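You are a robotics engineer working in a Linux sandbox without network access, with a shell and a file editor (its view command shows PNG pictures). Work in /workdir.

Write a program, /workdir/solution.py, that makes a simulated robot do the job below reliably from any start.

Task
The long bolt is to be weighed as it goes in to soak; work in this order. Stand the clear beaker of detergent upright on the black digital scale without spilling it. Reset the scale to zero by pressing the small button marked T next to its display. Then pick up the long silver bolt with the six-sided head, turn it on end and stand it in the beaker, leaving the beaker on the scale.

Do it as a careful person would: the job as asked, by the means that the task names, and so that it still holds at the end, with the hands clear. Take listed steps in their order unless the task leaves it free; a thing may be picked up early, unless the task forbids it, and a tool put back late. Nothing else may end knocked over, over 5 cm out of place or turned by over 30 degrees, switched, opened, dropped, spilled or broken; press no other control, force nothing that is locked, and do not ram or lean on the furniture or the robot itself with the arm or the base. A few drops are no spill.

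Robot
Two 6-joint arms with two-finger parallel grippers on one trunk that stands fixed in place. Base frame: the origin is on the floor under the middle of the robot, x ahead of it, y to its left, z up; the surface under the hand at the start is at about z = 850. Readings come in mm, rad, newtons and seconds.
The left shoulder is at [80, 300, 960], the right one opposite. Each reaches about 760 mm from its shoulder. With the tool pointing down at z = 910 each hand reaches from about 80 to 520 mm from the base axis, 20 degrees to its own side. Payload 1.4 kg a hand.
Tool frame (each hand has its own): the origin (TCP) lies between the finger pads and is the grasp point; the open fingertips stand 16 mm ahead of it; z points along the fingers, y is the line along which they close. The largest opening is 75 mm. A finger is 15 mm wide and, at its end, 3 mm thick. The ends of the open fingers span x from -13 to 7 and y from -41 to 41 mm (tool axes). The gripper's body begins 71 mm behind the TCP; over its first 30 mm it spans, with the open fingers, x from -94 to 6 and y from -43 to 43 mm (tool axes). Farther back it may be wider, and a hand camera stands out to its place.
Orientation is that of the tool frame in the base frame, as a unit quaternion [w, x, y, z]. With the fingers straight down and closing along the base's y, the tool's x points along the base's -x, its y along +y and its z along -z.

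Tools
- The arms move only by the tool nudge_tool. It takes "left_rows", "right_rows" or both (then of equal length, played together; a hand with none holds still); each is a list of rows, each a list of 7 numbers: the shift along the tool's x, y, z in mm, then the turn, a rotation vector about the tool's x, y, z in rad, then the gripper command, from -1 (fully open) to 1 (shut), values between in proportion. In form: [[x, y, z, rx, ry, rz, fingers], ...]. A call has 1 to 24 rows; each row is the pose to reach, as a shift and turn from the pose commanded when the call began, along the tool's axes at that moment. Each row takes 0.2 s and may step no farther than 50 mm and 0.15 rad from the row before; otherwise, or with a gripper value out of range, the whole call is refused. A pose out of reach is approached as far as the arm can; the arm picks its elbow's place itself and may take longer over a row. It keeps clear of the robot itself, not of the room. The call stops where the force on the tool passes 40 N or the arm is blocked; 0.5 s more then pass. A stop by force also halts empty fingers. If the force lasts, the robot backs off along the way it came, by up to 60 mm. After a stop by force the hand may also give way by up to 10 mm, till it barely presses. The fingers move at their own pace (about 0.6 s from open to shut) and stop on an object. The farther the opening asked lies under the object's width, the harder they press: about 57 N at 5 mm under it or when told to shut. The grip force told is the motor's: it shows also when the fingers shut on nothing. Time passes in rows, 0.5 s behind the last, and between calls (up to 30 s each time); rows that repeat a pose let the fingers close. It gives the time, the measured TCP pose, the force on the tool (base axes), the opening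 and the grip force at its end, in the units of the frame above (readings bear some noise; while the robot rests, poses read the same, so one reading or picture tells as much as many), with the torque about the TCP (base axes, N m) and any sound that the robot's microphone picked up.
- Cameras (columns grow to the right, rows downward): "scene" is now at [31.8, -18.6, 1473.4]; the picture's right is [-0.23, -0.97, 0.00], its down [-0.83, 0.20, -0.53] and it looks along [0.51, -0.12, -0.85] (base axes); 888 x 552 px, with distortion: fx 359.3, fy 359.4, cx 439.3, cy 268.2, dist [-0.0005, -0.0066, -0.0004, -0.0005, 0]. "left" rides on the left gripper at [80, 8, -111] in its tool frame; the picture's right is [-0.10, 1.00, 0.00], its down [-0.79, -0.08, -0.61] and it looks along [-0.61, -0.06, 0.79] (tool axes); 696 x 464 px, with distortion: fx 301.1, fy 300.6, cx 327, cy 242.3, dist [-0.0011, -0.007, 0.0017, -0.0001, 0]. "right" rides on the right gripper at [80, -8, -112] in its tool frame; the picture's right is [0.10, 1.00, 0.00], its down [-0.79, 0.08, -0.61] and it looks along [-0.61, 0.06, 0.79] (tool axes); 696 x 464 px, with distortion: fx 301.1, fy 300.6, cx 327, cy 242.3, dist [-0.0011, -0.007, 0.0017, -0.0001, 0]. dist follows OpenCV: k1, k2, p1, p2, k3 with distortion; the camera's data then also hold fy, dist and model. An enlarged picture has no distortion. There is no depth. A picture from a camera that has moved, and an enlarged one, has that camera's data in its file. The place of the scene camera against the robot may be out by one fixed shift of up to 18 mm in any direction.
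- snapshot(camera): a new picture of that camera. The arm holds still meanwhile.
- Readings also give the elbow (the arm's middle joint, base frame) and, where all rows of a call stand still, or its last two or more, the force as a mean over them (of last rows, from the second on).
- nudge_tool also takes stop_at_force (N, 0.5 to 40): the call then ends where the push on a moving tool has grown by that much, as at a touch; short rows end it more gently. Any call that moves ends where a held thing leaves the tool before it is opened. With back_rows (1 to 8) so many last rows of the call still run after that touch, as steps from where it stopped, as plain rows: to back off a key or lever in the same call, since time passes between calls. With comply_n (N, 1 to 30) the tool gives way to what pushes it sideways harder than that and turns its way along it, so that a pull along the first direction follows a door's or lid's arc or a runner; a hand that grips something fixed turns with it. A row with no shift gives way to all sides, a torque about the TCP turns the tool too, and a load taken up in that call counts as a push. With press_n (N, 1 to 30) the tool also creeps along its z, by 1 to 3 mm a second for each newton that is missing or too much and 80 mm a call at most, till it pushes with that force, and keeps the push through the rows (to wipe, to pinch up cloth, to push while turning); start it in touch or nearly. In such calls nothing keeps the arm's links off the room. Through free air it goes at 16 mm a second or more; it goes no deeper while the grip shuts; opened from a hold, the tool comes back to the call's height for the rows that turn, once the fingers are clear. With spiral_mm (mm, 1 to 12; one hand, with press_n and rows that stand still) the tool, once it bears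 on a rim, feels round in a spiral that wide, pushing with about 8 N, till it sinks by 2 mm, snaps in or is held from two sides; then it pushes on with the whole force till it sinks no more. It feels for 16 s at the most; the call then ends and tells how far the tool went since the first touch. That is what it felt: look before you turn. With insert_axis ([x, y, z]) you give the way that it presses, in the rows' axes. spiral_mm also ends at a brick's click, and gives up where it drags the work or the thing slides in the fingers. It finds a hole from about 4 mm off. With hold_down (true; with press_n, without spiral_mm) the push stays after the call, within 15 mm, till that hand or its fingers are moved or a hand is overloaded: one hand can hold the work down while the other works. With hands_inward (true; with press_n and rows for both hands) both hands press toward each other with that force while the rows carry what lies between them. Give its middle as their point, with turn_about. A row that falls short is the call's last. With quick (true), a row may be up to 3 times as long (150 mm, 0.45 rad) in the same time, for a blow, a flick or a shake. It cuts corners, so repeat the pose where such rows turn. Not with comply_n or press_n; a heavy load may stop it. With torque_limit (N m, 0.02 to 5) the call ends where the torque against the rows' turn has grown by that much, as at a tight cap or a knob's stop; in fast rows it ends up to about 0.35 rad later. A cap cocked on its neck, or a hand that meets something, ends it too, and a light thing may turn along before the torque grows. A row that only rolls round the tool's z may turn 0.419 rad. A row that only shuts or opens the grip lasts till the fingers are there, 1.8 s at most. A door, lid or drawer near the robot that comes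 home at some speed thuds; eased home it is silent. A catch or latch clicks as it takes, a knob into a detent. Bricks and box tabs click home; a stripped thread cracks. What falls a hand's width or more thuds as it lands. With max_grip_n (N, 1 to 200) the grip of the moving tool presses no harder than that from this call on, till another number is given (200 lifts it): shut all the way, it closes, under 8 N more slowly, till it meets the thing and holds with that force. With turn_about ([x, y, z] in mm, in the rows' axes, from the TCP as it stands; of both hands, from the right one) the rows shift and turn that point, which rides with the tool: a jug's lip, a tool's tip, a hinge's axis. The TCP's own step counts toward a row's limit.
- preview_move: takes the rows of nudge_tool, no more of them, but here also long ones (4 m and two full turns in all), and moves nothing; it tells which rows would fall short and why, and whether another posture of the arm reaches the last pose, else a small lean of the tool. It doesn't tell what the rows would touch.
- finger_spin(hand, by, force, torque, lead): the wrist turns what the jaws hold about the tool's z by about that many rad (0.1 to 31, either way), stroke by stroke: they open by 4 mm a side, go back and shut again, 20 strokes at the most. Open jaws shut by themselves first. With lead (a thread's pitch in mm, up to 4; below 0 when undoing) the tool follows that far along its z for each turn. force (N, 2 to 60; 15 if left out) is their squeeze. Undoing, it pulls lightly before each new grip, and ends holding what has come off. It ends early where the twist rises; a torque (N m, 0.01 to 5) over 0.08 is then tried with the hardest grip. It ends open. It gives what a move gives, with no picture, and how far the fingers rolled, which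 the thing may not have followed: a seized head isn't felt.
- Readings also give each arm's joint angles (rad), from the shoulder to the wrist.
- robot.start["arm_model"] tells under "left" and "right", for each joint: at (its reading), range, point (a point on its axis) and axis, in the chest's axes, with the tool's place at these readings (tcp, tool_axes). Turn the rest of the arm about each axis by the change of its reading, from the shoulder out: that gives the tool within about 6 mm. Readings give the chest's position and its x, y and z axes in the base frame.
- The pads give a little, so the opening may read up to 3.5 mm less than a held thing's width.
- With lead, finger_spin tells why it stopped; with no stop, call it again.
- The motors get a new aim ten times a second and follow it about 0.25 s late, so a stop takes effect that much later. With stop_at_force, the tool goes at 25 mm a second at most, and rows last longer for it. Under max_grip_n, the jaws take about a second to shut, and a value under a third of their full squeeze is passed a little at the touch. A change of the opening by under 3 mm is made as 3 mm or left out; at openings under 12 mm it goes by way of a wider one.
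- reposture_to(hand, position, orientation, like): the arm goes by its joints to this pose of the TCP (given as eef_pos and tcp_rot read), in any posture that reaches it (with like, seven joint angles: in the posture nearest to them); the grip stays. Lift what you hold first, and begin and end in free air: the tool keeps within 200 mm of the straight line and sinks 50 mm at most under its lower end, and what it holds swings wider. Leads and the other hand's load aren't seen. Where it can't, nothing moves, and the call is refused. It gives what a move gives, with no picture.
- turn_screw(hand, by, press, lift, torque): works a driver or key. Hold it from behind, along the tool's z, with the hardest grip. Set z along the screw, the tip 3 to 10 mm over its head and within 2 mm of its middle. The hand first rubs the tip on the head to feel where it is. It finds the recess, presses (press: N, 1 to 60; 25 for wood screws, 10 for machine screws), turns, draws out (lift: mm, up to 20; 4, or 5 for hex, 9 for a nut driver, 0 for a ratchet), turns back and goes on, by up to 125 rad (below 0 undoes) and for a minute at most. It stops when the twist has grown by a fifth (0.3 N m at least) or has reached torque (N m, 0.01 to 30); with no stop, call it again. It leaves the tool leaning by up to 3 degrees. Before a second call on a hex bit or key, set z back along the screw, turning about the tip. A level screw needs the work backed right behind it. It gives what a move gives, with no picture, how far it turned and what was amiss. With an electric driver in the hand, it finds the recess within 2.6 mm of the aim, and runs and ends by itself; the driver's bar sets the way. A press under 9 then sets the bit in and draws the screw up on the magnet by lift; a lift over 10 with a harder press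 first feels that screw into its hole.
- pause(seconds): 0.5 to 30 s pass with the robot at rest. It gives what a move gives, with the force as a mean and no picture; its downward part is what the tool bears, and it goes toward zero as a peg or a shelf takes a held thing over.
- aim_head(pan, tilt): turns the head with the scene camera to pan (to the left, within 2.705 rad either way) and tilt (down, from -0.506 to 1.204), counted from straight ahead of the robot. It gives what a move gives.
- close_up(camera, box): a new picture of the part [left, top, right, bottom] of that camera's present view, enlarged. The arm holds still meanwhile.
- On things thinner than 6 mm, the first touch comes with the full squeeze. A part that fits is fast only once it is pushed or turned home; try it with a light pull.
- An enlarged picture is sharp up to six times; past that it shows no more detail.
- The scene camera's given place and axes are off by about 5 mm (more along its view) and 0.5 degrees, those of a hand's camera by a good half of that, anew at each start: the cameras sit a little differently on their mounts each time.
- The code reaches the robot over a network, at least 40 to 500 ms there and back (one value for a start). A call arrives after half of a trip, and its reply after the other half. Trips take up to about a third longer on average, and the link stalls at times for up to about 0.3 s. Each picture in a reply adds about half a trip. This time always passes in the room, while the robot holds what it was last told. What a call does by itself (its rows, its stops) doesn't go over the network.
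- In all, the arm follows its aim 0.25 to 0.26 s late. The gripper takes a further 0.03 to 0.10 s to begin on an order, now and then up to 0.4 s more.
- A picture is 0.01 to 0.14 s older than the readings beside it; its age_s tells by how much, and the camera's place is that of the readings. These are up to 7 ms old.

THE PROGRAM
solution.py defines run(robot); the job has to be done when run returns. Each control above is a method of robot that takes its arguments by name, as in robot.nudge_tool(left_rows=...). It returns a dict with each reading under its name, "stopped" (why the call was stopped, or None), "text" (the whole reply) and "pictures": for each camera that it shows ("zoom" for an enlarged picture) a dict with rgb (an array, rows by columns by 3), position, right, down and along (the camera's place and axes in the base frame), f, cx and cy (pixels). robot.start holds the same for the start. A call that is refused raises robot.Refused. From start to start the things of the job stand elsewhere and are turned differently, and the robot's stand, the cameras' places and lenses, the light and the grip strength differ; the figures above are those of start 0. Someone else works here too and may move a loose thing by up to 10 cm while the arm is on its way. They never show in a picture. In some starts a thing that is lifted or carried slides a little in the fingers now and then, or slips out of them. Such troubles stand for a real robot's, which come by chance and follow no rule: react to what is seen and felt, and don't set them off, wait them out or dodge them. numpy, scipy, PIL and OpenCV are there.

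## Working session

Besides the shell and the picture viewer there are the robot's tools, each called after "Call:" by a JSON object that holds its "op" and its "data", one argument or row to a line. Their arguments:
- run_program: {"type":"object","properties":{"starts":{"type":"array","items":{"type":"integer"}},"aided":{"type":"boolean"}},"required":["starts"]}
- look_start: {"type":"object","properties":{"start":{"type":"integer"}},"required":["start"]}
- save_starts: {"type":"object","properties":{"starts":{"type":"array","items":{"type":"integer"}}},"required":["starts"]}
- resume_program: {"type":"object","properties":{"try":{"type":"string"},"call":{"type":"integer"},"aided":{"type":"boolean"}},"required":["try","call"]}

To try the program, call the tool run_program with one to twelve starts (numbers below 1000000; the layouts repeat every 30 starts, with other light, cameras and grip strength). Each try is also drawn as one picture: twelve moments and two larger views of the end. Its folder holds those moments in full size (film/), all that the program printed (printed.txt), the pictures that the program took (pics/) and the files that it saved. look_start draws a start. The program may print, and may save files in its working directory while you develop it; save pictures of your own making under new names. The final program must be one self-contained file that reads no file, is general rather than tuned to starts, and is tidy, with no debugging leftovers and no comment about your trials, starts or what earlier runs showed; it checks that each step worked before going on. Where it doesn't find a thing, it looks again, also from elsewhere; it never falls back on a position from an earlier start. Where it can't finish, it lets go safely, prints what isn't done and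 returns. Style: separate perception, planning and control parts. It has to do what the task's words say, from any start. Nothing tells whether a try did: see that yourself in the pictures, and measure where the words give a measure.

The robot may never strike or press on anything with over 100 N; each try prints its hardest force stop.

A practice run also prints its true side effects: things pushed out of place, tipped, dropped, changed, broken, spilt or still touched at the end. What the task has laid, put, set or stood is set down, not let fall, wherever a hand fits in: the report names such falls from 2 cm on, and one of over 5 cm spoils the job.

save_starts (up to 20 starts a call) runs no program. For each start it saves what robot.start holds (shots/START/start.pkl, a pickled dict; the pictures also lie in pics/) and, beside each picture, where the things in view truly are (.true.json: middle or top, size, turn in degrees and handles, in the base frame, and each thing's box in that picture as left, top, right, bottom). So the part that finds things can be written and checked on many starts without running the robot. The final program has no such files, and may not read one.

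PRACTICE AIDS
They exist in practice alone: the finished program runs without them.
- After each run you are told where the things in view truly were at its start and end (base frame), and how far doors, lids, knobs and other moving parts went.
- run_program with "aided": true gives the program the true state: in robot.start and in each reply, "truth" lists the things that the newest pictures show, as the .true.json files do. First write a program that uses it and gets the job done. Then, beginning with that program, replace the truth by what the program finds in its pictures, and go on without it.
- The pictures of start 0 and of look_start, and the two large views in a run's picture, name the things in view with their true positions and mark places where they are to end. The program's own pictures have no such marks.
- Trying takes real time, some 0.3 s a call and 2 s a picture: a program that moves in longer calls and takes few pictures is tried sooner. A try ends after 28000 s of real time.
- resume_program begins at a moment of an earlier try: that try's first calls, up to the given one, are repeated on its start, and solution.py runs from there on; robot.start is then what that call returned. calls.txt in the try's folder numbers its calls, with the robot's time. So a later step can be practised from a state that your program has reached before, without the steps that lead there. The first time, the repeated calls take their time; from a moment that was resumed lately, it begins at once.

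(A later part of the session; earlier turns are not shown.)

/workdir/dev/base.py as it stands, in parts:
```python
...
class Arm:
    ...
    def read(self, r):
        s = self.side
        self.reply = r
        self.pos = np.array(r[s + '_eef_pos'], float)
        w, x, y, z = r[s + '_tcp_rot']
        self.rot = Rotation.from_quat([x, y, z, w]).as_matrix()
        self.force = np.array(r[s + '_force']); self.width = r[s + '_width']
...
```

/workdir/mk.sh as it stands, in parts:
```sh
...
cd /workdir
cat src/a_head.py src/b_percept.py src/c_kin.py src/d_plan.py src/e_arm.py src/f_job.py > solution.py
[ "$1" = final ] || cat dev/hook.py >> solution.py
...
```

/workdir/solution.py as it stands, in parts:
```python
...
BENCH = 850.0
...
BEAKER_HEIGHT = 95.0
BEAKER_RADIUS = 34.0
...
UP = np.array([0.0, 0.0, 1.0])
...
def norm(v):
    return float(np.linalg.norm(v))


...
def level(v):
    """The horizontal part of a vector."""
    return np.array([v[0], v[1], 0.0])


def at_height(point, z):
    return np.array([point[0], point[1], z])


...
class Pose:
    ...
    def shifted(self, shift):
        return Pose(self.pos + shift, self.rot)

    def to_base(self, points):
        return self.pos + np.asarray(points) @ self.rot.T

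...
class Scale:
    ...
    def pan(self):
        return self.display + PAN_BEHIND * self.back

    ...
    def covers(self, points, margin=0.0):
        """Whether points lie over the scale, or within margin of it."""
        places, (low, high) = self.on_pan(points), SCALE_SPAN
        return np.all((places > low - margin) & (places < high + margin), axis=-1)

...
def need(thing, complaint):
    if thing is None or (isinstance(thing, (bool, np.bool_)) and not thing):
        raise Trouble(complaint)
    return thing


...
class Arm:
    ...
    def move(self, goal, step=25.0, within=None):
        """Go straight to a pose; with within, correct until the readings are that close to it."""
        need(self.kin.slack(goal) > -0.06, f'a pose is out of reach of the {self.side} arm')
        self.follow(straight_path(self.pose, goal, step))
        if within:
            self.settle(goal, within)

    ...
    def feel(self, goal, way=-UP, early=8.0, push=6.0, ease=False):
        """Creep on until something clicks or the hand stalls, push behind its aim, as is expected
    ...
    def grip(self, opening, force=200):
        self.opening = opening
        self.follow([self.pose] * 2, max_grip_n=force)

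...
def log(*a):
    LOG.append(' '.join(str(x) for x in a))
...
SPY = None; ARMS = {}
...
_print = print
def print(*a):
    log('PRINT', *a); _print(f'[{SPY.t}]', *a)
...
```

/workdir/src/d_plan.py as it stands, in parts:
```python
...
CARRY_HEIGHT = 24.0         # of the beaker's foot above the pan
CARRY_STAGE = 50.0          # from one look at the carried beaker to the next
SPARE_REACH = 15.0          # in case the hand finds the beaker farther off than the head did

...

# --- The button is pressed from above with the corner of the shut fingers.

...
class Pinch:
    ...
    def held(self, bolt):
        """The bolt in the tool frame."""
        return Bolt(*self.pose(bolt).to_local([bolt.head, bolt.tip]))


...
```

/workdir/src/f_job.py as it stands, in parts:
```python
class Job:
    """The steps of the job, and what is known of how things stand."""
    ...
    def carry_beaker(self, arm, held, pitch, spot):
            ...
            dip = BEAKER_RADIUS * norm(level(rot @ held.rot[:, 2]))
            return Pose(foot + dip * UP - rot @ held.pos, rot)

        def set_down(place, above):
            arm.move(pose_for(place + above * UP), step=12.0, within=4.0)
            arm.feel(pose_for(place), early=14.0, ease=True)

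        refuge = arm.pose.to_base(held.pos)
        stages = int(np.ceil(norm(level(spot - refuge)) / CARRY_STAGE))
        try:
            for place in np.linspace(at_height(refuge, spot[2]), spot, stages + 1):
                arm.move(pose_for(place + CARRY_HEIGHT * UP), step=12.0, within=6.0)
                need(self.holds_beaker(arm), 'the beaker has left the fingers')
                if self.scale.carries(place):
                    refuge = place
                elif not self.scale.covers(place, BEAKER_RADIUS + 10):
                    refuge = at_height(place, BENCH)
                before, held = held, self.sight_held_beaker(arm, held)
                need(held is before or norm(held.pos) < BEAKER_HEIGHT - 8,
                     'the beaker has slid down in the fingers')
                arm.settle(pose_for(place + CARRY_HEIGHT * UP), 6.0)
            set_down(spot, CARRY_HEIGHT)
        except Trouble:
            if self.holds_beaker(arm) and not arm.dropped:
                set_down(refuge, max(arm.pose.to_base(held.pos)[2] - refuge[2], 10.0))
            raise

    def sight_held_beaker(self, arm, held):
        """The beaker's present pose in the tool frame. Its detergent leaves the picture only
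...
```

```bash
cd /workdir; for r in 493; do echo == $r; awk '/PRINT Looking again: test/{f=1} f{print; n++} n>330{exit}' runs/028_start$r/log.txt | awk '/= fit_beaker/{c++; if(c>1 && last) next; last=1; print; next} {last=0; c=0; print}' | cut -c1-150 | grep -v "<park" | sed 's/ F \[[^]]*\]//' | grep -v "close_in\|scene\|reads_zero" | head -90; done; echo == 421;  grep -B14 -m1 "PRINT" runs/028_start421/log.txt | cut -c1-150| sed 's/ F \[[^]]*\]//'
```

```text
== 493
PRINT Looking again: test drop.
 = fit_beaker [570.4 154.4 850. ] tilt 0 to 0
 = plan_carry Carry(right p76 -36 20)
   v059 right sight_beaker
 = fit_beaker [571.7 155.1 852. ] tilt 0 to 0
   v061 right sight_beaker
 = fit_beaker [573.  153.6 854. ] tilt 0 to 0
   v063 right sight_beaker
 = fit_beaker [573.  153.6 854.3] tilt 0 to 0
   #64 86.7 r 10r [571.7 152.1 931.3] p76 w 74.9 0.1 move<move_beaker  
   #65 87.5 r 1r [573.4 154.  934.5] p76 w 74.9 0.1 settle<move<move_beaker  
   #66 88.8 r 2r [573.6 153.7 935. ] p76 w 70.2 24.6 grip<move_beaker  
      TRUTH cup [567.0, 154.0, 898.0] yaw -75.0 tilt 1 [850.0, 946.0]
   #67 90.7 r 6r [569.9 152.  937.9] p72 w 70.2 24.6 move<carry_beaker<_carry  
      TRUTH cup [563.0, 150.0, 898.0] yaw -75.0 tilt 2 [849.0, 947.0]
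   #68 94.1 r 6r [575.  154.9 988.6] p78 w 26.9 0.0 settle<move<carry_beaker stopped in row 6 (right hand): the held thing left the
      TRUTH cup [569.0, 152.0, 897.0] yaw -75.0 tilt 0 [850.0, 945.0]
   #69 95.4 r 2r [575.1 154.7 989. ] p78 w 0.0 0.1 grip<release_beaker<move_beaker  
   #70 97.1 r 5r [ 575.9  154.9 1018.9] p77 w 5.9 0.2 shift<release_beaker<move_beaker  
   #71 98.5 r 2r [ 575.8  154.4 1019.4] p77 w 74.9 0.0 grip<release_beaker<move_beaker  
   #72 100.6 r 7r [ 526.   111.  1036.8] p77 w 74.9 0.0 shift<release_beaker<move_beaker  
PRINT Looking again: stopped in row 6 (right hand): the held thing left the tool; the commanded pose is now the measured one.
 = fit_beaker [571.7 152.4 850. ] tilt 0 to 0
 = plan_carry Carry(right p76 -36 20)
   v081 right sight_beaker
 = fit_beaker [573.8 153.2 851.9] tilt 0 to 0
   v083 right sight_beaker
 = fit_beaker [574.7 152.1 853.9] tilt 0 to 0
   #84 118.3 r 10r [571.8 152.4 933.1] p76 w 74.9 0.0 move<move_beaker  
   #85 119.5 r 2r [573.2 151.4 933.9] p76 w 70.6 24.4 grip<move_beaker  
      TRUTH cup [569.0, 152.0, 898.0] yaw -75.0 tilt 1 [850.0, 946.0]
   #86 121.4 r 6r [571.2 150.4 936.8] p73 w 70.6 24.1 move<carry_beaker<_carry  
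      TRUTH cup [566.0, 149.0, 899.0] yaw -75.0 tilt 3 [849.0, 950.0]
   #87 123.2 r 6r [570.  151.5 965.4] p74 w 70.6 24.3 settle<move<carry_beaker  
      TRUTH cup [566.0, 150.0, 927.0] yaw -75.0 tilt 2 [878.0, 977.0]
   #88 124.1 r 1r [573.6 151.  972.4] p75 w 70.6 24.6 settle<move<carry_beaker  
      TRUTH cup [568.0, 153.0, 934.0] yaw -75.0 tilt 1 [885.0, 982.0]
      TRUTH cup [567.0, 153.0, 934.0] yaw -74.0 tilt 1 [886.0, 982.0]
   v089 right sight_beaker
 = fit_beaker [574.4 151.  892.7] tilt 1 to 45
   #90 126.3 r 6r [600.  120.  977.5] p77 w 70.6 24.7 move<carry_beaker<_carry  
      TRUTH cup [595.0, 124.0, 939.0] yaw -78.0 tilt 1 [891.0, 987.0]
   v091 right sight_beaker
 = fit_beaker [601.9 121.1 898.5] tilt 0 to -130
   #92 128.5 r 6r [630.2  86.  990.3] p78 w 70.6 24.3 move<carry_beaker<_carry  
      TRUTH cup [627.0, 90.0, 953.0] yaw -82.0 tilt 2 [905.0, 1002.0]
   #93 129.9 r 4r [629.9  85.6 973.9] p76 w 70.6 24.4 settle<move<carry_beaker  
      TRUTH cup [626.0, 89.0, 937.0] yaw -82.0 tilt 0 [890.0, 985.0]
   v094 right sight_beaker
 = fit_beaker [631.   85.8 895. ] tilt 0 to 27
   #95 132.1 r 6r [658.1  53.1 973.7] p76 w 70.6 25.1 move<carry_beaker<_carry  
      TRUTH cup [655.0, 57.0, 937.0] yaw -85.0 tilt 0 [889.0, 985.0]
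   v096 right sight_beaker
 = fit_beaker [659.7  53.8 884.2] tilt 0 to -84
   #97 135.0 r 10r [606.7 116.  957.8] p75 w 70.6 24.8 move<set_down<carry_beaker  
      TRUTH cup [603.0, 116.0, 920.0] yaw -79.0 tilt 2 [871.0, 969.0]
   #98 136.5 r 4r [602.  118.4 973.2] p76 w 70.6 24.5 settle<move<set_down  
      TRUTH cup [599.0, 119.0, 935.0] yaw -79.0 tilt 1 [887.0, 983.0]
   #99 137.4 r 1r [601.1 118.5 970.9] p76 w 70.6 24.7 shift<feel<set_down  
      TRUTH cup [598.0, 119.0, 933.0] yaw -79.0 tilt 1 [885.0, 981.0]
   #100 138.2 r 1r [601.7 118.6 972.4] p76 w 70.6 24.4 shift<feel<set_down  
      TRUTH cup [599.0, 119.0, 935.0] yaw -79.0 tilt 1 [887.0, 983.0]
   #101 139.1 r 1r [602.5 119.1 974.1] p77 w 70.6 24.8 shift<feel<set_down  
      TRUTH cup [600.0, 120.0, 937.0] yaw -79.0 tilt 1 [888.0, 985.0]
   #102 139.9 r 1r [602.2 118.6 971.4] p77 w 70.6 24.6 shift<feel<set_down  
      TRUTH cup [599.0, 120.0, 934.0] yaw -79.0 tilt 1 [886.0, 982.0]
   #103 140.8 r 1r [602.1 117.8 968.5] p77 w 70.6 24.5 shift<feel<set_down  
      TRUTH cup [599.0, 119.0, 932.0] yaw -79.0 tilt 1 [883.0, 980.0]
   #104 141.7 r 1r [602.8 118.  969.6] p77 w 70.6 24.7 shift<feel<set_down  
      TRUTH cup [600.0, 120.0, 933.0] yaw -79.0 tilt 1 [885.0, 982.0]
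   #105 142.5 r 1r [602.5 119.1 966.3] p77 w 70.6 24.2 shift<feel<set_down  
      TRUTH cup [600.0, 120.0, 930.0] yaw -79.0 tilt 1 [881.0, 978.0]
   #106 143.4 r 1r [602.3 119.3 962.3] p77 w 70.6 24.9 shift<feel<set_down  
      TRUTH cup [600.0, 120.0, 925.0] yaw -79.0 tilt 1 [877.0, 974.0]
   #107 144.2 r 1r [602.6 119.1 958.2] p77 w 70.6 24.1 shift<feel<set_down  
      TRUTH cup [600.0, 120.0, 922.0] yaw -79.0 tilt 1 [873.0, 970.0]
   #108 145.1 r 1r [602.2 118.3 954.3] p77 w 70.6 24.6 shift<feel<set_down  
      TRUTH cup [599.0, 120.0, 918.0] yaw -79.0 tilt 1 [869.0, 966.0]
   #109 146.0 r 1r [602.1 119.  950.4] p77 w 70.6 24.9 shift<feel<set_down  
      TRUTH cup [599.0, 120.0, 914.0] yaw -79.0 tilt 1 [865.0, 962.0]
   #110 146.9 r 1r [602.4 118.3 945.6] p77 w 70.6 24.4 shift<feel<set_down  
      TRUTH cup [600.0, 120.0, 909.0] yaw -79.0 tilt 2 [860.0, 957.0]
   #111 147.8 r 1r [602.2 118.4 940.7] p77 w 70.6 25.0 shift<feel<set_down  
      TRUTH cup [599.0, 120.0, 904.0] yaw -79.0 tilt 1 [856.0, 953.0]
   #112 148.6 r 1r [601.7 118.4 937.9] p77 w 70.6 24.0 shift<feel<set_down  
      TRUTH cup [599.0, 119.0, 901.0] yaw -79.0 tilt 1 [853.0, 950.0]
   #113 149.5 r 1r [602.3 118.5 935. ] p77 w 70.6 24.9 shift<feel<set_down  
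      TRUTH cup [599.0, 120.0, 899.0] yaw -79.0 tilt 1 [850.0, 947.0]
   #114 150.4 r 1r [602.6 118.7 934.5] p78 w 70.6 24.6 shift<feel<set_down  
      TRUTH cup [600.0, 120.0, 898.0] yaw -79.0 tilt 2 [850.0, 947.0]
== 421
   #31 42.7 l 1r [466.7 248.5 911.5] p66 w 75.0 0.1 settle<move<close_in_on_beaker  
   v032 left sight_beaker
 = fit_beaker [524.3 240.4 850.8] tilt 0 to 0
   #33 45.7 l 10r [521.9 240.5 912.3] p66 w 75.0 0.1 move<move_beaker  
   #34 47.1 l 2r [522.  241.  912.2] p66 w 69.5 21.2 grip<move_beaker  
      TRUTH cup [527.0, 228.0, 898.0] yaw 176.0 tilt 0 [850.0, 945.0]
   #35 49.0 l 6r [514.9 242.2 933.4] p63 w 69.5 21.3 move<carry_beaker<_carry  
      TRUTH cup [518.0, 228.0, 918.0] yaw 176.0 tilt 4 [868.0, 968.0]
   #36 52.2 l 5r [527.9 241.  968.7] p68 w 33.3 0.0 settle<move<carry_beaker stopped in row 5 (left hand): the held thing left the 
      TRUTH cup [523.0, 226.0, 897.0] yaw -176.0 tilt 0 [850.0, 945.0]
   #37 53.3 l 2r [527.8 240.  968.2] p68 w 11.6 0.2 grip<release_beaker<move_beaker  
   #38 55.0 l 5r [ 528.4  240.8 1005.3] p67 w 17.2 0.0 shift<release_beaker<move_beaker  
   #39 56.4 l 2r [ 527.8  240.4 1007. ] p67 w 74.6 0.1 grip<release_beaker<move_beaker  
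   #40 58.6 l 7r [ 463.8  251.5 1027. ] p69 w 74.6 0.0 shift<release_beaker<move_beaker  
PRINT Looking again: stopped in row 5 (left hand): the held thing left the tool; the commanded pose is now the measured one.
```

```bash
cd /workdir; python - <<'E'
p='src/d_plan.py'; s=open(p).read()
s=s.replace('''CARRY_STAGE = 50.0          # from one look at the carried beaker to the next
''','')
s=s.replace('''# --- The button is pressed''','''def carry_stages(scale, foot, spot):
    """Places on the way at which to check the beaker: where it is lifted, just before and just
    behind the scale's edge, on which it could not stand, and at the spot."""
    way = np.linspace(at_height(foot, spot[2]), spot, 100)
    clear, over = way[~scale.covers(way, BEAKER_RADIUS + 10)], way[scale.covers(way, -12)]
    stages = [way[0]]
    for place in (*clear[-1:], *over[:1]):
        if min(norm(place - stages[-1]), norm(place - spot)) > 15:
            stages.append(place)
    return [*stages, spot]


# --- The button is pressed''')
open(p,'w').write(s)
p='src/f_job.py'; s=open(p).read()
s=s.replace('''        stages = int(np.ceil(norm(level(spot - refuge)) / CARRY_STAGE))
''','''        highest_grip = max(BEAKER_HEIGHT - 8, norm(held.pos) + 12)
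''')
s=s.replace("for place in np.linspace(at_height(refuge, spot[2]), spot, stages + 1):","for place in carry_stages(self.scale, refuge, spot):")
s=s.replace('''                elif not self.scale.covers(place, BEAKER_RADIUS + 10):''','''                elif not self.scale.covers(place, BEAKER_RADIUS + 8):''')
s=s.replace('''                before, held = held, self.sight_held_beaker(arm, held)
                need(held is before or norm(held.pos) < BEAKER_HEIGHT - 8,
                     'the beaker has slid down in the fingers')
''','''                held = self.sight_held_beaker(arm, held)
                need(norm(held.pos) < highest_grip, 'the beaker has slid down in the fingers')
''')
open(p,'w').write(s)
E
sed -n '/def carry_beaker/,/def release_beaker/p' src/f_job.py
cat > dev/hook_slide.py <<'E'

import os
_sh = Job.sight_held_beaker
COUNT = [0]
def _sight(self, arm, held):
    n = int(os.getcwd().split('start')[-1])
    COUNT[0] += 1
    if COUNT[0] == 1 + (n // 30) % 4:
        depth = [14, 22, 30][(n // 120) % 3]
        here = arm.pose; foot = here.to_base(held.pos)
        ground = self.scale.pan[2] if self.scale.covers(foot) else BENCH
        _print('slide', COUNT[0], depth, foot)
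        arm.feel(here.shifted((ground - foot[2]) * UP), early=14, ease=True); low = arm.pose
        arm.grip(75); arm.move(low.shifted(depth * UP), step=8, within=3); arm.grip(0, force=25)
        arm.move(here, step=8, within=5)
        log('SLID', depth)
    return _sh(self, arm, held)
Job.sight_held_beaker = _sight
def _stop(self): raise KeyboardInterrupt
Job.press_tare = _stop
_run2 = run
def run(robot):
    try: _run2(robot)
    except KeyboardInterrupt: _print('placed', SPY.t, SPY.n)
E
./mk.sh; cat dev/hook_slide.py >> solution.py; python - <<'E'
for n in (432, 605, 631, 667, 693, 515, 547): print(n, n%30, 1+(n//30)%4, [14,22,30][(n//120)%3])
E
```

```text
    def carry_beaker(self, arm, held, pitch, spot):
        """Take the beaker, whose pose in the tool frame is held, to a spot and set it down.
        Stage by stage, the hand camera checks where it sits in the fingers. If it cannot be
        carried on, it is set down at the last place on its way where it can stand."""
        def pose_for(foot):
            rot = attitude(arm.kin.azimuth(foot), pitch)
            dip = BEAKER_RADIUS * norm(level(rot @ held.rot[:, 2]))
            return Pose(foot + dip * UP - rot @ held.pos, rot)

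        def set_down(place, above):
            arm.move(pose_for(place + above * UP), step=12.0, within=4.0)
            arm.feel(pose_for(place), early=14.0, ease=True)

        refuge = arm.pose.to_base(held.pos)
        highest_grip = max(BEAKER_HEIGHT - 8, norm(held.pos) + 12)
        try:
            for place in carry_stages(self.scale, refuge, spot):
                arm.move(pose_for(place + CARRY_HEIGHT * UP), step=12.0, within=6.0)
                need(self.holds_beaker(arm), 'the beaker has left the fingers')
                if self.scale.carries(place):
                    refuge = place
                elif not self.scale.covers(place, BEAKER_RADIUS + 8):
                    refuge = at_height(place, BENCH)
                held = self.sight_held_beaker(arm, held)
                need(norm(held.pos) < highest_grip, 'the beaker has slid down in the fingers')
                arm.settle(pose_for(place + CARRY_HEIGHT * UP), 6.0)
            set_down(spot, CARRY_HEIGHT)
        except Trouble:
            if self.holds_beaker(arm) and not arm.dropped:
                set_down(refuge, max(arm.pose.to_base(held.pos)[2] - refuge[2], 10.0))
            raise

    def sight_held_beaker(self, arm, held):
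        """The beaker's present pose in the tool frame. Its detergent leaves the picture only
        where it has slid far down."""
        guess = Pose(arm.pose.to_base(held.pos), arm.pose.rot @ held.rot)
        seen = self.sight_beaker(arm, guess, [24 * UP]) or guess.shifted(-30 * UP)
        if norm(seen.pos - guess.pos) < 5:
            return held
        return replace(held, pos=arm.pose.to_local(seen.pos) * [1, 0, 1])

    def release_beaker(self, arm):
432 12 3 14
605 5 1 30
631 1 2 30
667 7 3 30
693 3 4 30
515 5 2 22
547 7 3 22
```

Call:
{"op": "run_program", "data": {
  "starts": [432,605,631,667,547],
  "aided": true
}}

```text
start 432: the program ran to its end; ended at 102 s after 85 calls; force stops 0; side effects: none; picture: runs/029_start432/film.png
truly, at the start (base frame, mm): cup of bath detergent middle [563.0, 130.0, 897.0], turned 94.0 degrees; small digital scale pan top [728.0, -80.0, 868.0], turned -90.0 degrees; small digital scale tare button middle [624.0, -135.0, 869.0], slid to -0.0 (shut 0.0, open 2.0); long hex bolt middle [524.0, -101.0, 856.0], turned -123.0 degrees; face gear middle [555.0, -410.0, 857.0], turned -90.0 degrees; scorched armature middle [470.0, -600.0, 871.0], turned -90.0 degrees; crank gear in the case middle [714.0, 356.0, 917.0], turned to -0.0 degrees (shut 0.0, open 360.0); grease brush middle [395.0, -620.0, 858.0], turned -90.0 degrees; new armature middle [545.0, -600.0, 871.0], turned -90.0 degrees; hammer gear case middle [770.0, 256.0, 894.0], turned -67.0 degrees; hammer plug middle [687.0, 516.0, 866.0], turned -60.0 degrees; small digital scale middle [710.0, -80.0, 859.0], turned -90.0 degrees; hammer armature middle [796.0, 409.0, 893.0], turned to -0.0 degrees (shut 0.0, open 360.0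); fuse test key middle [671.0, -656.0, 880.0], slid to -0.0 (shut 0.0, open 2.0)
truly, at the end (base frame, mm): cup of bath detergent middle [715.0, -80.0, 915.0], turned 70.0 degrees; small digital scale pan top [728.0, -80.0, 868.0], turned -90.0 degrees; small digital scale tare button middle [624.0, -135.0, 869.0], slid to -0.0 (shut 0.0, open 2.0); long hex bolt middle [524.0, -101.0, 856.0], turned -123.0 degrees; face gear middle [555.0, -410.0, 857.0], turned -90.0 degrees; scorched armature middle [470.0, -600.0, 871.0], turned -90.0 degrees; grease brush middle [395.0, -620.0, 858.0], turned -90.0 degrees; new armature middle [545.0, -600.0, 871.0], turned -90.0 degrees; crank gear in the case middle [714.0, 356.0, 917.0], turned to -0.0 degrees (shut 0.0, open 360.0); ball bearing started in its seat middle [675.0, -450.0, 872.0], slid to 0.0 (shut 0.0, open 6.0); motor end shield middle [675.0, -450.0, 860.0], turned -90.0 degrees; hammer plug middle [687.0, 516.0, 866.0], turned -60.0 degrees
truly, parts that move: small digital scale tare button slides from 0 (shut) to 2 (open) mm: -0 at the start, -0 to -0 on the way, -0 at the end; crank gear in the case turns from 0 (shut) to 360 (open) degrees: -0 at the start, -0 to -0 on the way, -0 at the end; hammer armature turns from 0 (shut) to 360 (open) degrees: -0 at the start, -0 to -0 on the way, -0 at the end; fuse test key slides from 0 (shut) to 2 (open) mm: -0 at the start, -0 to -0 on the way, -0 at the end; press ram slides from 0 (shut) to 32 (open) mm: 0 at the start, 0 to 0 on the way, 0 at the end; ball bearing started in its seat slides from 0 (shut) to 6 (open) mm: 0 at the start, 0 to 0 on the way, 0 at the end; bit case lid turns from 0 (shut) to 170 (open) degrees: -0 at the start, -0 to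 -0 on the way, -0 at the end
slide 3 14 [672.3  -6.6 893.9]
placed 101.5 85

start 605: the program ran to its end; ended at 122 s after 114 calls; force stops 0; side effects: none; picture: runs/029_start605/film.png
truly, at the start (base frame, mm): cup of bath detergent middle [505.0, 232.0, 897.0], turned -43.0 degrees; small digital scale pan top [728.0, 20.0, 868.0], turned -90.0 degrees; small digital scale tare button middle [624.0, -35.0, 869.0], slid to -0.0 (shut 0.0, open 2.0); long hex bolt middle [436.0, -120.0, 856.0], turned -178.0 degrees; face gear middle [555.0, -310.0, 857.0], turned -90.0 degrees; scorched armature middle [470.0, -500.0, 871.0], turned -90.0 degrees; grease brush middle [395.0, -520.0, 858.0], turned -90.0 degrees; new armature middle [545.0, -500.0, 871.0], turned -90.0 degrees; ball bearing started in its seat middle [675.0, -350.0, 872.0], slid to 0.0 (shut 0.0, open 6.0); motor end shield middle [675.0, -350.0, 860.0], turned -90.0 degrees; fuse test key middle [671.0, -556.0, 880.0], slid to -0.0 (shut 0.0, open 2.0); cartridge fuse middle [660.0, -639.0, 855.0], turned -90.0 degrees; crank gear in the case middle [714.0, 456.0, 917.0], turned to -0.0 degrees (shut 0.0, open 360.0); cartridge fuse middle [690.0, -639.0, 855.0], turned -90.0 degrees; small digital scale middle [710.0, 20.0, 859.0], turned -90.0 degrees
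truly, at the end (base frame, mm): cup of bath detergent middle [716.0, 16.0, 915.0], turned -63.0 degrees; small digital scale pan top [728.0, 20.0, 868.0], turned -90.0 degrees; small digital scale tare button middle [624.0, -35.0, 869.0], slid to -0.0 (shut 0.0, open 2.0); long hex bolt middle [436.0, -120.0, 856.0], turned -178.0 degrees; scorched armature middle [470.0, -500.0, 871.0], turned -90.0 degrees; grease brush middle [395.0, -520.0, 858.0], turned -90.0 degrees; new armature middle [545.0, -500.0, 871.0], turned -90.0 degrees; face gear middle [555.0, -310.0, 857.0], turned -90.0 degrees; ball bearing started in its seat middle [675.0, -350.0, 872.0], slid to 0.0 (shut 0.0, open 6.0); crank gear in the case middle [714.0, 456.0, 917.0], turned to -0.0 degrees (shut 0.0, open 360.0); motor end shield middle [675.0, -350.0, 860.0], turned -90.0 degrees; fuse test key middle [671.0, -556.0, 880.0], slid to -0.0 (shut 0.0, open 2.0)
truly, parts that move: small digital scale tare button slides from 0 (shut) to 2 (open) mm: -0 at the start, -0 to -0 on the way, -0 at the end; ball bearing started in its seat slides from 0 (shut) to 6 (open) mm: 0 at the start, 0 to 0 on the way, 0 at the end; fuse test key slides from 0 (shut) to 2 (open) mm: -0 at the start, -0 to -0 on the way, -0 at the end; crank gear in the case turns from 0 (shut) to 360 (open) degrees: -0 at the start, -0 to -0 on the way, -0 at the end; press ram slides from 0 (shut) to 32 (open) mm: 0 at the start, 0 to 0 on the way, 0 at the end; armature tester switch turns from -9 (shut) to 9 (open) degrees: -9 at the start, -9 to -9 on the way, -9 at the end; vice jaw slides from 0 (shut) to 80 (open) mm: 0 at the start, 0 to 0 on the way, 0 at the end; hammer armature turns from 0 (shut) to 360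 (open) degrees: -0 at the start, -0 to -0 on the way, -0 at the end
slide 1 30 [508.1 230.7 888.6]
[73.6] Looking again: the beaker has slid down in the fingers.
placed 122.0 114

start 631: the program ran to its end; ended at 166 s after 126 calls; force stops 0; side effects: none; picture: runs/029_start631/film.png
truly, at the start (base frame, mm): cup of bath detergent middle [527.0, 228.0, 897.0], turned 176.0 degrees; small digital scale pan top [678.0, -30.0, 868.0], turned -90.0 degrees; small digital scale tare button middle [574.0, -85.0, 869.0], slid to -0.0 (shut 0.0, open 2.0); long hex bolt middle [412.0, -204.0, 856.0], turned -163.0 degrees; face gear middle [505.0, -360.0, 857.0], turned -90.0 degrees; motor end shield middle [625.0, -400.0, 860.0], turned -90.0 degrees; scorched armature middle [420.0, -550.0, 871.0], turned -90.0 degrees; new armature middle [495.0, -550.0, 871.0], turned -90.0 degrees; grease brush middle [345.0, -570.0, 858.0], turned -90.0 degrees; crank gear in the case middle [664.0, 406.0, 917.0], turned to -0.0 degrees (shut 0.0, open 360.0); small digital scale middle [660.0, -30.0, 859.0], turned -90.0 degrees; fuse test key middle [621.0, -606.0, 880.0], slid to -0.0 (shut 0.0, open 2.0); hammer gear case middle [720.0, 306.0, 894.0], turned -67.0 degrees; press ram middle [790.0, -320.0, 1042.0], slid to 0.0 (shut 0.0, open 32.0); hammer plug middle [637.0, 566.0, 866.0], turned -60.0 degrees; armature tester switch middle [729.0, -594.0, 885.0], turned to -9.0 degrees (shut -9.0, open 9.0)
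truly, at the end (base frame, mm): cup of bath detergent middle [694.0, -19.0, 915.0], turned 128.0 degrees; small digital scale pan top [678.0, -30.0, 868.0], turned -90.0 degrees; small digital scale tare button middle [574.0, -85.0, 869.0], slid to -0.0 (shut 0.0, open 2.0); long hex bolt middle [412.0, -204.0, 856.0], turned -163.0 degrees; scorched armature middle [420.0, -550.0, 871.0], turned -90.0 degrees; face gear middle [505.0, -360.0, 857.0], turned -90.0 degrees; new armature middle [495.0, -550.0, 871.0], turned -90.0 degrees; grease brush middle [345.0, -570.0, 858.0], turned -90.0 degrees; ball bearing started in its seat middle [625.0, -400.0, 872.0], slid to 0.0 (shut 0.0, open 6.0); crank gear in the case middle [664.0, 406.0, 917.0], turned to -0.0 degrees (shut 0.0, open 360.0); motor end shield middle [625.0, -400.0, 860.0], turned -90.0 degrees; fuse test key middle [621.0, -606.0, 880.0], slid to -0.0 (shut 0.0, open 2.0); hammer plug middle [637.0, 566.0, 866.0], turned -60.0 degrees; hammer gear case middle [720.0, 306.0, 894.0], turned -67.0 degrees; press ram middle [790.0, -320.0, 1042.0], slid to 0.0 (shut 0.0, open 32.0); hammer armature middle [746.0, 459.0, 893.0], turned to -0.0 degrees (shut 0.0, open 360.0)
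truly, parts that move: small digital scale tare button slides from 0 (shut) to 2 (open) mm: -0 at the start, -0 to -0 on the way, -0 at the end; crank gear in the case turns from 0 (shut) to 360 (open) degrees: -0 at the start, -0 to -0 on the way, -0 at the end; fuse test key slides from 0 (shut) to 2 (open) mm: -0 at the start, -0 to -0 on the way, -0 at the end; press ram slides from 0 (shut) to 32 (open) mm: 0 at the start, 0 to 0 on the way, 0 at the end; armature tester switch turns from -9 (shut) to 9 (open) degrees: -9 at the start, -9 to -9 on the way, -9 at the end; hammer armature turns from 0 (shut) to 360 (open) degrees: -0 at the start, -0 to -0 on the way, -0 at the end; ball bearing started in its seat slides from 0 (shut) to 6 (open) mm: 0 at the start, 0 to 0 on the way, 0 at the end; bit case lid turns from 0 (shut) to 170 (open) degrees: -0 at the start, -0 to -0 on the way, -0 at the end
slide 2 30 [594.3 102.2 896.3]
[101.1] Looking again: the beaker has slid down in the fingers.
placed 164.6 126

start 667: the program ran to its end; ended at 239 s after 153 calls; force stops 0; side effects: none; picture: runs/029_start667/film.png
truly, at the start (base frame, mm): cup of bath detergent middle [461.0, 230.0, 897.0], turned -113.0 degrees; small digital scale pan top [678.0, -30.0, 868.0], turned -90.0 degrees; small digital scale tare button middle [574.0, -85.0, 869.0], slid to -0.0 (shut 0.0, open 2.0); long hex bolt middle [527.0, -153.0, 856.0], turned 178.0 degrees; face gear middle [505.0, -360.0, 857.0], turned -90.0 degrees; ball bearing started in its seat middle [625.0, -400.0, 872.0], slid to 0.0 (shut 0.0, open 6.0); motor end shield middle [625.0, -400.0, 860.0], turned -90.0 degrees; scorched armature middle [420.0, -550.0, 871.0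], turned -90.0 degrees; new armature middle [495.0, -550.0, 871.0], turned -90.0 degrees; grease brush middle [345.0, -570.0, 858.0], turned -90.0 degrees; crank gear in the case middle [664.0, 406.0, 917.0], turned to -0.0 degrees (shut 0.0, open 360.0); small digital scale middle [660.0, -30.0, 859.0], turned -90.0 degrees; fuse test key middle [621.0, -606.0, 880.0], slid to -0.0 (shut 0.0, open 2.0); hammer gear case middle [720.0, 306.0, 894.0], turned -67.0 degrees; press ram middle [790.0, -320.0, 1042.0], slid to 0.0 (shut 0.0, open 32.0); hammer plug middle [637.0, 566.0, 866.0], turned -60.0 degrees
truly, at the end (base frame, mm): cup of bath detergent middle [666.0, -37.0, 915.0], turned -118.0 degrees; small digital scale pan top [677.0, -31.0, 868.0], turned -89.0 degrees; small digital scale tare button middle [574.0, -87.0, 869.0], slid to -0.0 (shut 0.0, open 2.0); long hex bolt middle [527.0, -153.0, 856.0], turned 178.0 degrees; scorched armature middle [420.0, -550.0, 871.0], turned -90.0 degrees; face gear middle [505.0, -360.0, 857.0], turned -90.0 degrees; grease brush middle [345.0, -570.0, 858.0], turned -90.0 degrees; new armature middle [495.0, -550.0, 871.0], turned -90.0 degrees; crank gear in the case middle [664.0, 406.0, 917.0], turned to -0.0 degrees (shut 0.0, open 360.0); ball bearing started in its seat middle [625.0, -400.0, 872.0], slid to 0.0 (shut 0.0, open 6.0); motor end shield middle [625.0, -400.0, 860.0], turned -90.0 degrees; hammer plug middle [637.0, 566.0, 866.0], turned -60.0 degrees; hammer gear case middle [720.0, 306.0, 894.0], turned -67.0 degrees; fuse test key middle [621.0, -606.0, 880.0], slid to -0.0 (shut 0.0, open 2.0); hammer armature middle [746.0, 459.0, 893.0], turned to -0.0 degrees (shut 0.0, open 360.0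); press ram middle [790.0, -320.0, 1042.0], slid to 0.0 (shut 0.0, open 32.0)
truly, parts that move: small digital scale tare button slides from 0 (shut) to 2 (open) mm: -0 at the start, -0 to -0 on the way, -0 at the end; ball bearing started in its seat slides from 0 (shut) to 6 (open) mm: 0 at the start, 0 to 0 on the way, 0 at the end; crank gear in the case turns from 0 (shut) to 360 (open) degrees: -0 at the start, -0 to -0 on the way, -0 at the end; fuse test key slides from 0 (shut) to 2 (open) mm: -0 at the start, -0 to -0 on the way, -0 at the end; press ram slides from 0 (shut) to 32 (open) mm: 0 at the start, 0 to 0 on the way, 0 at the end; armature tester switch turns from -9 (shut) to 9 (open) degrees: -9 at the start, -9 to -9 on the way, -9 at the end; hammer armature turns from 0 (shut) to 360 (open) degrees: -0 at the start, -0 to -0 on the way, -0 at the end; press lever turns from 0 (shut) to 140 (open) degrees: -0 at the start, -0 to -0 on the way, -0 at the end
slide 3 30 [626.7  46.1 896.9]
[121.6] Looking again: the beaker has slid down in the fingers.
[173.6] Looking again: the right hand met nothing where it should have.
placed 236.4 153

start 547: the program ran to its end; ended at 173 s after 122 calls; force stops 0; side effects: none; picture: runs/029_start547/film.png
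truly, at the start (base frame, mm): cup of bath detergent middle [461.0, 230.0, 897.0], turned -113.0 degrees; small digital scale pan top [678.0, -30.0, 868.0], turned -90.0 degrees; small digital scale tare button middle [574.0, -85.0, 869.0], slid to -0.0 (shut 0.0, open 2.0); long hex bolt middle [527.0, -153.0, 856.0], turned 178.0 degrees; face gear middle [505.0, -360.0, 857.0], turned -90.0 degrees; ball bearing started in its seat middle [625.0, -400.0, 872.0], slid to 0.0 (shut 0.0, open 6.0); motor end shield middle [625.0, -400.0, 860.0], turned -90.0 degrees; scorched armature middle [420.0, -550.0, 871.0], turned -90.0 degrees; new armature middle [495.0, -550.0, 871.0], turned -90.0 degrees; grease brush middle [345.0, -570.0, 858.0], turned -90.0 degrees; crank gear in the case middle [664.0, 406.0, 917.0], turned to -0.0 degrees (shut 0.0, open 360.0); small digital scale middle [660.0, -30.0, 859.0], turned -90.0 degrees; fuse test key middle [621.0, -606.0, 880.0], slid to -0.0 (shut 0.0, open 2.0); hammer gear case middle [720.0, 306.0, 894.0], turned -67.0 degrees; press ram middle [790.0, -320.0, 1042.0], slid to 0.0 (shut 0.0, open 32.0); hammer plug middle [637.0, 566.0, 866.0], turned -60.0 degrees
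truly, at the end (base frame, mm): cup of bath detergent middle [674.0, -31.0, 915.0], turned -142.0 degrees; small digital scale pan top [682.0, -27.0, 868.0], turned -93.0 degrees; small digital scale tare button middle [575.0, -76.0, 869.0], slid to -0.0 (shut 0.0, open 2.0); long hex bolt middle [527.0, -153.0, 856.0], turned 178.0 degrees; scorched armature middle [420.0, -550.0, 871.0], turned -90.0 degrees; face gear middle [505.0, -360.0, 857.0], turned -90.0 degrees; new armature middle [495.0, -550.0, 871.0], turned -90.0 degrees; grease brush middle [345.0, -570.0, 858.0], turned -90.0 degrees; crank gear in the case middle [664.0, 406.0, 917.0], turned to -0.0 degrees (shut 0.0, open 360.0); ball bearing started in its seat middle [625.0, -400.0, 872.0], slid to 0.0 (shut 0.0, open 6.0); motor end shield middle [625.0, -400.0, 860.0], turned -90.0 degrees; hammer plug middle [637.0, 566.0, 866.0], turned -60.0 degrees; hammer gear case middle [720.0, 306.0, 894.0], turned -67.0 degrees; fuse test key middle [621.0, -606.0, 880.0], slid to -0.0 (shut 0.0, open 2.0); press ram middle [790.0, -320.0, 1042.0], slid to 0.0 (shut 0.0, open 32.0); hammer armature middle [746.0, 459.0, 893.0], turned to -0.0 degrees (shut 0.0, open 360.0)
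truly, parts that move: small digital scale tare button slides from 0 (shut) to 2 (open) mm: -0 at the start, -0 to -0 on the way, -0 at the end; ball bearing started in its seat slides from 0 (shut) to 6 (open) mm: 0 at the start, 0 to 0 on the way, 0 at the end; crank gear in the case turns from 0 (shut) to 360 (open) degrees: -0 at the start, -0 to -0 on the way, -0 at the end; fuse test key slides from 0 (shut) to 2 (open) mm: -0 at the start, -0 to -0 on the way, -0 at the end; press ram slides from 0 (shut) to 32 (open) mm: 0 at the start, 0 to 0 on the way, 0 at the end; armature tester switch turns from -9 (shut) to 9 (open) degrees: -9 at the start, -9 to -9 on the way, -9 at the end; hammer armature turns from 0 (shut) to 360 (open) degrees: -0 at the start, -0 to -0 on the way, -0 at the end; press lever turns from 0 (shut) to 140 (open) degrees: -0 at the start, -0 to -0 on the way, -0 at the end
slide 3 22 [618.3  37.4 895.4]
[114.8] Looking again: the beaker has slid down in the fingers.
placed 171.0 122
```

```bash
cd /workdir; f(){ awk "/$2/{f=1} f{print; n++} n>$3{exit}" runs/029_start$1/log.txt | cut -c1-150 | grep -v "<park" | sed 's/ F \[[^]]*\]//' | grep -v "close_in\|scene\|reads_zero" | awk '/TRUTH/{printf "%s", " |T" substr($0,12); next} /^ =/{printf "%s",$0; next} {printf "\n%s",$0}' | sed 's/  */ /g; s/yaw/y/g; s/shift<feel<set_down/feel/'; echo; }; f 667 "PRINT Looking again: the beaker has slid" 120; f 547 SLID 40
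```

```text
PRINT Looking again: the beaker has slid down in the fingers. = fit_beaker [572.3 93.1 850. ] tilt 0 to 0 = fit_beaker [566.9 91.7 855.9] tilt 10 to -90 = fit_beaker [566.2 91.7 855.9] tilt 10 to -75 = fit_beaker [565.6 91.7 855.9] tilt 10 to -60 = fit_beaker [569.1 91.7 855.9] tilt 10 to -45 = fit_beaker [564.9 93.9 855.9] tilt 10 to -30 = fit_beaker [564.3 93.9 855.9] tilt 10 to -15 = fit_beaker [563.6 92.5 855.9] tilt 10 to -0 = fit_beaker [563.6 91.2 855.9] tilt 10 to 15 = fit_beaker [565. 90.5 855.9] tilt 10 to 30 = fit_beaker [565.6 89.8 855.9] tilt 10 to 45 = fit_beaker [565.6 89.1 855.9] tilt 10 to 60 = fit_beaker [567. 89.2 855.9] tilt 10 to 75 = fit_beaker [568.3 89.2 855.9] tilt 10 to 90 = fit_beaker [569.7 89.9 855.9] tilt 10 to 105 = fit_beaker [570.3 89.8 855.9] tilt 10 to 120 = fit_beaker [571. 90.4 855.9] tilt 10 to 135 = fit_beaker [571. 91.1 855.9] tilt 10 to 150 = fit_beaker [571.7 91.8 855.9] tilt 10 to 165 = fit_beaker [571.6 92.5 855.9] tilt 10 to 180 = fit_beaker [574.4 90.4 855.9] tilt 10 to -165 = fit_beaker [570.2 90.4 855.9] tilt 10 to -150 = fit_beaker [570.3 91.1 855.9] tilt 10 to -135 = fit_beaker [569.6 91.7 855.9] tilt 10 to -120 = fit_beaker [568.2 91.7 855.9] tilt 10 to -105 = fit_beaker [564.9 94.4 859.4] tilt 16 to -90 = fit_beaker [566.4 94.5 859.4] tilt 16 to -75 = fit_beaker [565.7 93.8 859.4] tilt 16 to -60 = fit_beaker [565.1 93.1 859.4] tilt 16 to -45 = fit_beaker [559.6 95.2 859.4] tilt 16 to -30 = fit_beaker [558.9 93.9 859.4] tilt 16 to -15 = fit_beaker [558.2 91.9 859.4] tilt 16 to -0 = fit_beaker [558.2 89.8 859.4] tilt 16 to 15 = fit_beaker [559.6 89.2 859.4] tilt 16 to 30 = fit_beaker [561. 87.8 859.4] tilt 16 to 45 = fit_beaker [562.3 84.4 859.4] tilt 16 to 60 = fit_beaker [563.6 84.4 859.4] tilt 16 to 75 = fit_beaker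 [565. 84.4 859.4] tilt 16 to 90 = fit_beaker [566.3 88.5 859.4] tilt 16 to 105 = fit_beaker [567.6 89.2 859.4] tilt 16 to 120 = fit_beaker [569. 89.9 859.4] tilt 16 to 135 = fit_beaker [569.6 89.8 859.4] tilt 16 to 150 = fit_beaker [571. 91.2 859.4] tilt 16 to 165 = fit_beaker [570.3 93.2 859.4] tilt 16 to 180 = fit_beaker [573.1 90.4 859.4] tilt 16 to -165 = fit_beaker [571.7 91.8 859.4] tilt 16 to -150 = fit_beaker [571.1 93.1 859.4] tilt 16 to -135 = fit_beaker [567.6 93.8 859.4] tilt 16 to -120 = fit_beaker [566.3 94.4 859.4] tilt 16 to -105 = fit_beaker [561.5 95.8 862.7] tilt 22 to -90 = fit_beaker [560.2 95.1 862.7] tilt 22 to -75 = fit_beaker [560.3 95.1 862.7] tilt 22 to -60 = fit_beaker [555.5 93.8 862.7] tilt 22 to -45 = fit_beaker [557. 92.4 862.7] tilt 22 to -30 = fit_beaker [552.2 93.2 862.7] tilt 22 to -15 = fit_beaker [553.6 91.9 862.7] tilt 22 to -0 = fit_beaker [553.6 88.5 862.7] tilt 22 to 15 = fit_beaker [553.6 87.8 862.7] tilt 22 to 30 = fit_beaker [556.3 83. 862.7] tilt 22 to 45 = fit_beaker [559. 83.1 862.7] tilt 22 to 60 = fit_beaker [561. 83.1 862.7] tilt 22 to 75 = fit_beaker [562.3 83. 862.7] tilt 22 to 90 = fit_beaker [564.3 84.4 862.7] tilt 22 to 105 = fit_beaker [567. 85. 862.7] tilt 22 to 120 = fit_beaker [567.7 89.9 862.7] tilt 22 to 135 = fit_beaker [568.3 90.5 862.7] tilt 22 to 150 = fit_beaker [569. 90.5 862.7] tilt 22 to 165 = fit_beaker [568.3 93.9 862.7] tilt 22 to 180 = fit_beaker [571.1 90.4 862.7] tilt 22 to -165 = fit_beaker [569.7 92.4 862.7] tilt 22 to -150 = fit_beaker [568.3 93.8 862.7] tilt 22 to -135 = fit_beaker [567. 94.4 862.7] tilt 22 to -120 = fit_beaker [563.6 95.8 862.7] tilt 22 to -105 = fit_beaker [564.4 95.1 864.9] tilt 26 to -90 = fit_beaker [558.2 95.7 864.9] tilt 26 to -75 = fit_beaker [556.3 94.4 864.9] tilt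 26 to -60 = fit_beaker [552.9 95.1 864.9] tilt 26 to -45 = fit_beaker [550.2 93.1 864.9] tilt 26 to -30 = fit_beaker [552.3 90.4 864.9] tilt 26 to -15 = fit_beaker [549.5 90.5 864.9] tilt 26 to -0 = fit_beaker [549.5 87.8 864.9] tilt 26 to 15 = fit_beaker [550.9 87.2 864.9] tilt 26 to 30 = fit_beaker [552.2 81.7 864.9] tilt 26 to 45 = fit_beaker [556.3 81.8 864.9] tilt 26 to 60 = fit_beaker [558.3 81.8 864.9] tilt 26 to 75 = fit_beaker [561. 82.5 864.9] tilt 26 to 90 = fit_beaker [563.7 83.7 864.9] tilt 26 to 105 = fit_beaker [566.4 84.3 864.9] tilt 26 to 120 = fit_beaker [566.3 89.2 864.9] tilt 26 to 135 = fit_beaker [568.4 91.2 864.9] tilt 26 to 150 = fit_beaker [568.3 91.2 864.9] tilt 26 to 165 = fit_beaker [569.7 91.7 864.9] tilt 26 to 180 = fit_beaker [570.4 90.4 864.9] tilt 26 to -165 = fit_beaker [569. 92.4 864.9] tilt 26 to -150 = fit_beaker [567.7 93.8 864.9] tilt 26 to -135 = fit_beaker [565.6 94.4 864.9] tilt 26 to -120 = fit_beaker [563.6 94.4 864.9] tilt 26 to -105 = plan_carry Carry(right p60 -5 0)
 v085 right sight_beaker = fit_beaker [564.9 91.2 860.1] tilt 16 to 105
 v087 right sight_beaker = fit_beaker [563.4 93.2 862.7] tilt 16 to 105
 v089 right sight_beaker = fit_beaker [563.4 93.2 862.8] tilt 16 to 105
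 #90 145.1 r 10r [556.9 111.3 926.3] p62 w 75.0 0.0 move<move_beaker |T cup [577.0, 110.0, 906.0] y -127.0 tilt 33 [842.0, 971.0]
 #91 147.1 r 2r [560. 109.5 929.1] p62 w 63.4 26.3 grip<move_beaker |T cup [582.0, 110.0, 906.0] y -121.0 tilt 35 [844.0, 968.0]
 #92 149.2 r 6r [563.9 93. 936. ] p56 w 63.3 24.5 move<carry_beaker<move_beaker |T cup [579.0, 100.0, 910.0] y -111.0 tilt 32 [844.0, 975.0]
 #93 151.3 r 5r [569.9 94.6 947.1] p58 w 63.3 24.3 settle<move<carry_beaker 

SLID 22
 v070 right sight_beaker = fit_beaker [620.4 37.3 868.5] tilt 1 to -138
 #71 101.8 r 9r [571.1 91.1 959.7] p62 w 68.1 21.4 move<set_down<carry_beaker |T cup [572.0, 87.0, 915.0] y -129.0 tilt 2 [866.0, 964.0]
 #72 103.0 r 1r [566.3 95.3 958. ] p61 w 68.1 21.9 settle<move<set_down |T cup [567.0, 91.0, 913.0] y -128.0 tilt 2 [864.0, 962.0]
 #73 104.0 r 1r [565.2 95.2 955.5] p61 w 68.1 21.9 feel |T cup [566.0, 91.0, 911.0] y -128.0 tilt 3 [862.0, 961.0]
 #74 105.1 r 1r [565.6 95. 955. ] p61 w 68.1 22.3 feel 
 #75 106.2 r 1r [566. 96.2 952.6] p61 w 68.1 21.9 feel |T cup [566.0, 92.0, 909.0] y -128.0 tilt 3 [859.0, 958.0]
 #76 107.2 r 1r [567.4 95.3 948. ] p61 w 68.1 21.7 feel |T cup [567.0, 92.0, 904.0] y -128.0 tilt 3 [855.0, 954.0]
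 #77 108.2 r 1r [568.1 97. 943.4] p61 w 68.1 22.1 feel |T cup [568.0, 93.0, 899.0] y -128.0 tilt 3 [850.0, 949.0]
 #78 109.2 r 1r [569.6 97.8 944. ] p61 w 68.1 21.7 feel |T cup [569.0, 94.0, 900.0] y -128.0 tilt 2 [850.0, 949.0]
 #79 110.2 r 1r [571.8 98.8 942.7] p62 w 68.1 21.6 feel |T cup [571.0, 96.0, 899.0] y -128.0 tilt 2 [849.0, 948.0]
 #80 111.2 r 1r [571.9 98.7 942.8] p62 w 68.1 21.7 feel 
 #81 112.6 r 2r [572.2 99.1 944.1] p63 w 75.1 0.0 grip<release_beaker<move_beaker |T cup [570.0, 95.0, 897.0] y -128.0 tilt 0 [850.0, 945.0]
 #82 114.8 r 7r [521. 59.2 955.9] p62 w 75.1 0.1 shift<release_beaker<move_beaker 
PRINT Looking again: the beaker has slid down in the fingers. = fit_beaker [566.4 90.3 850. ] tilt 0 to 0 = plan_carry Carry(right p60 -5 0)
 v089 right sight_beaker = fit_beaker [568.4 95.5 849.4] tilt 0 to 0
 v091 right sight_beaker = fit_beaker [568. 96. 852.7] tilt 0 to 0
 #92 132.1 r 10r [567.2 95.9 914.3] p60 w 75.1 0.0 move<move_beaker 
 #93 133.7 r 2r [567.4 96.7 915.5] p60 w 67.6 21.3 grip<move_beaker 
```

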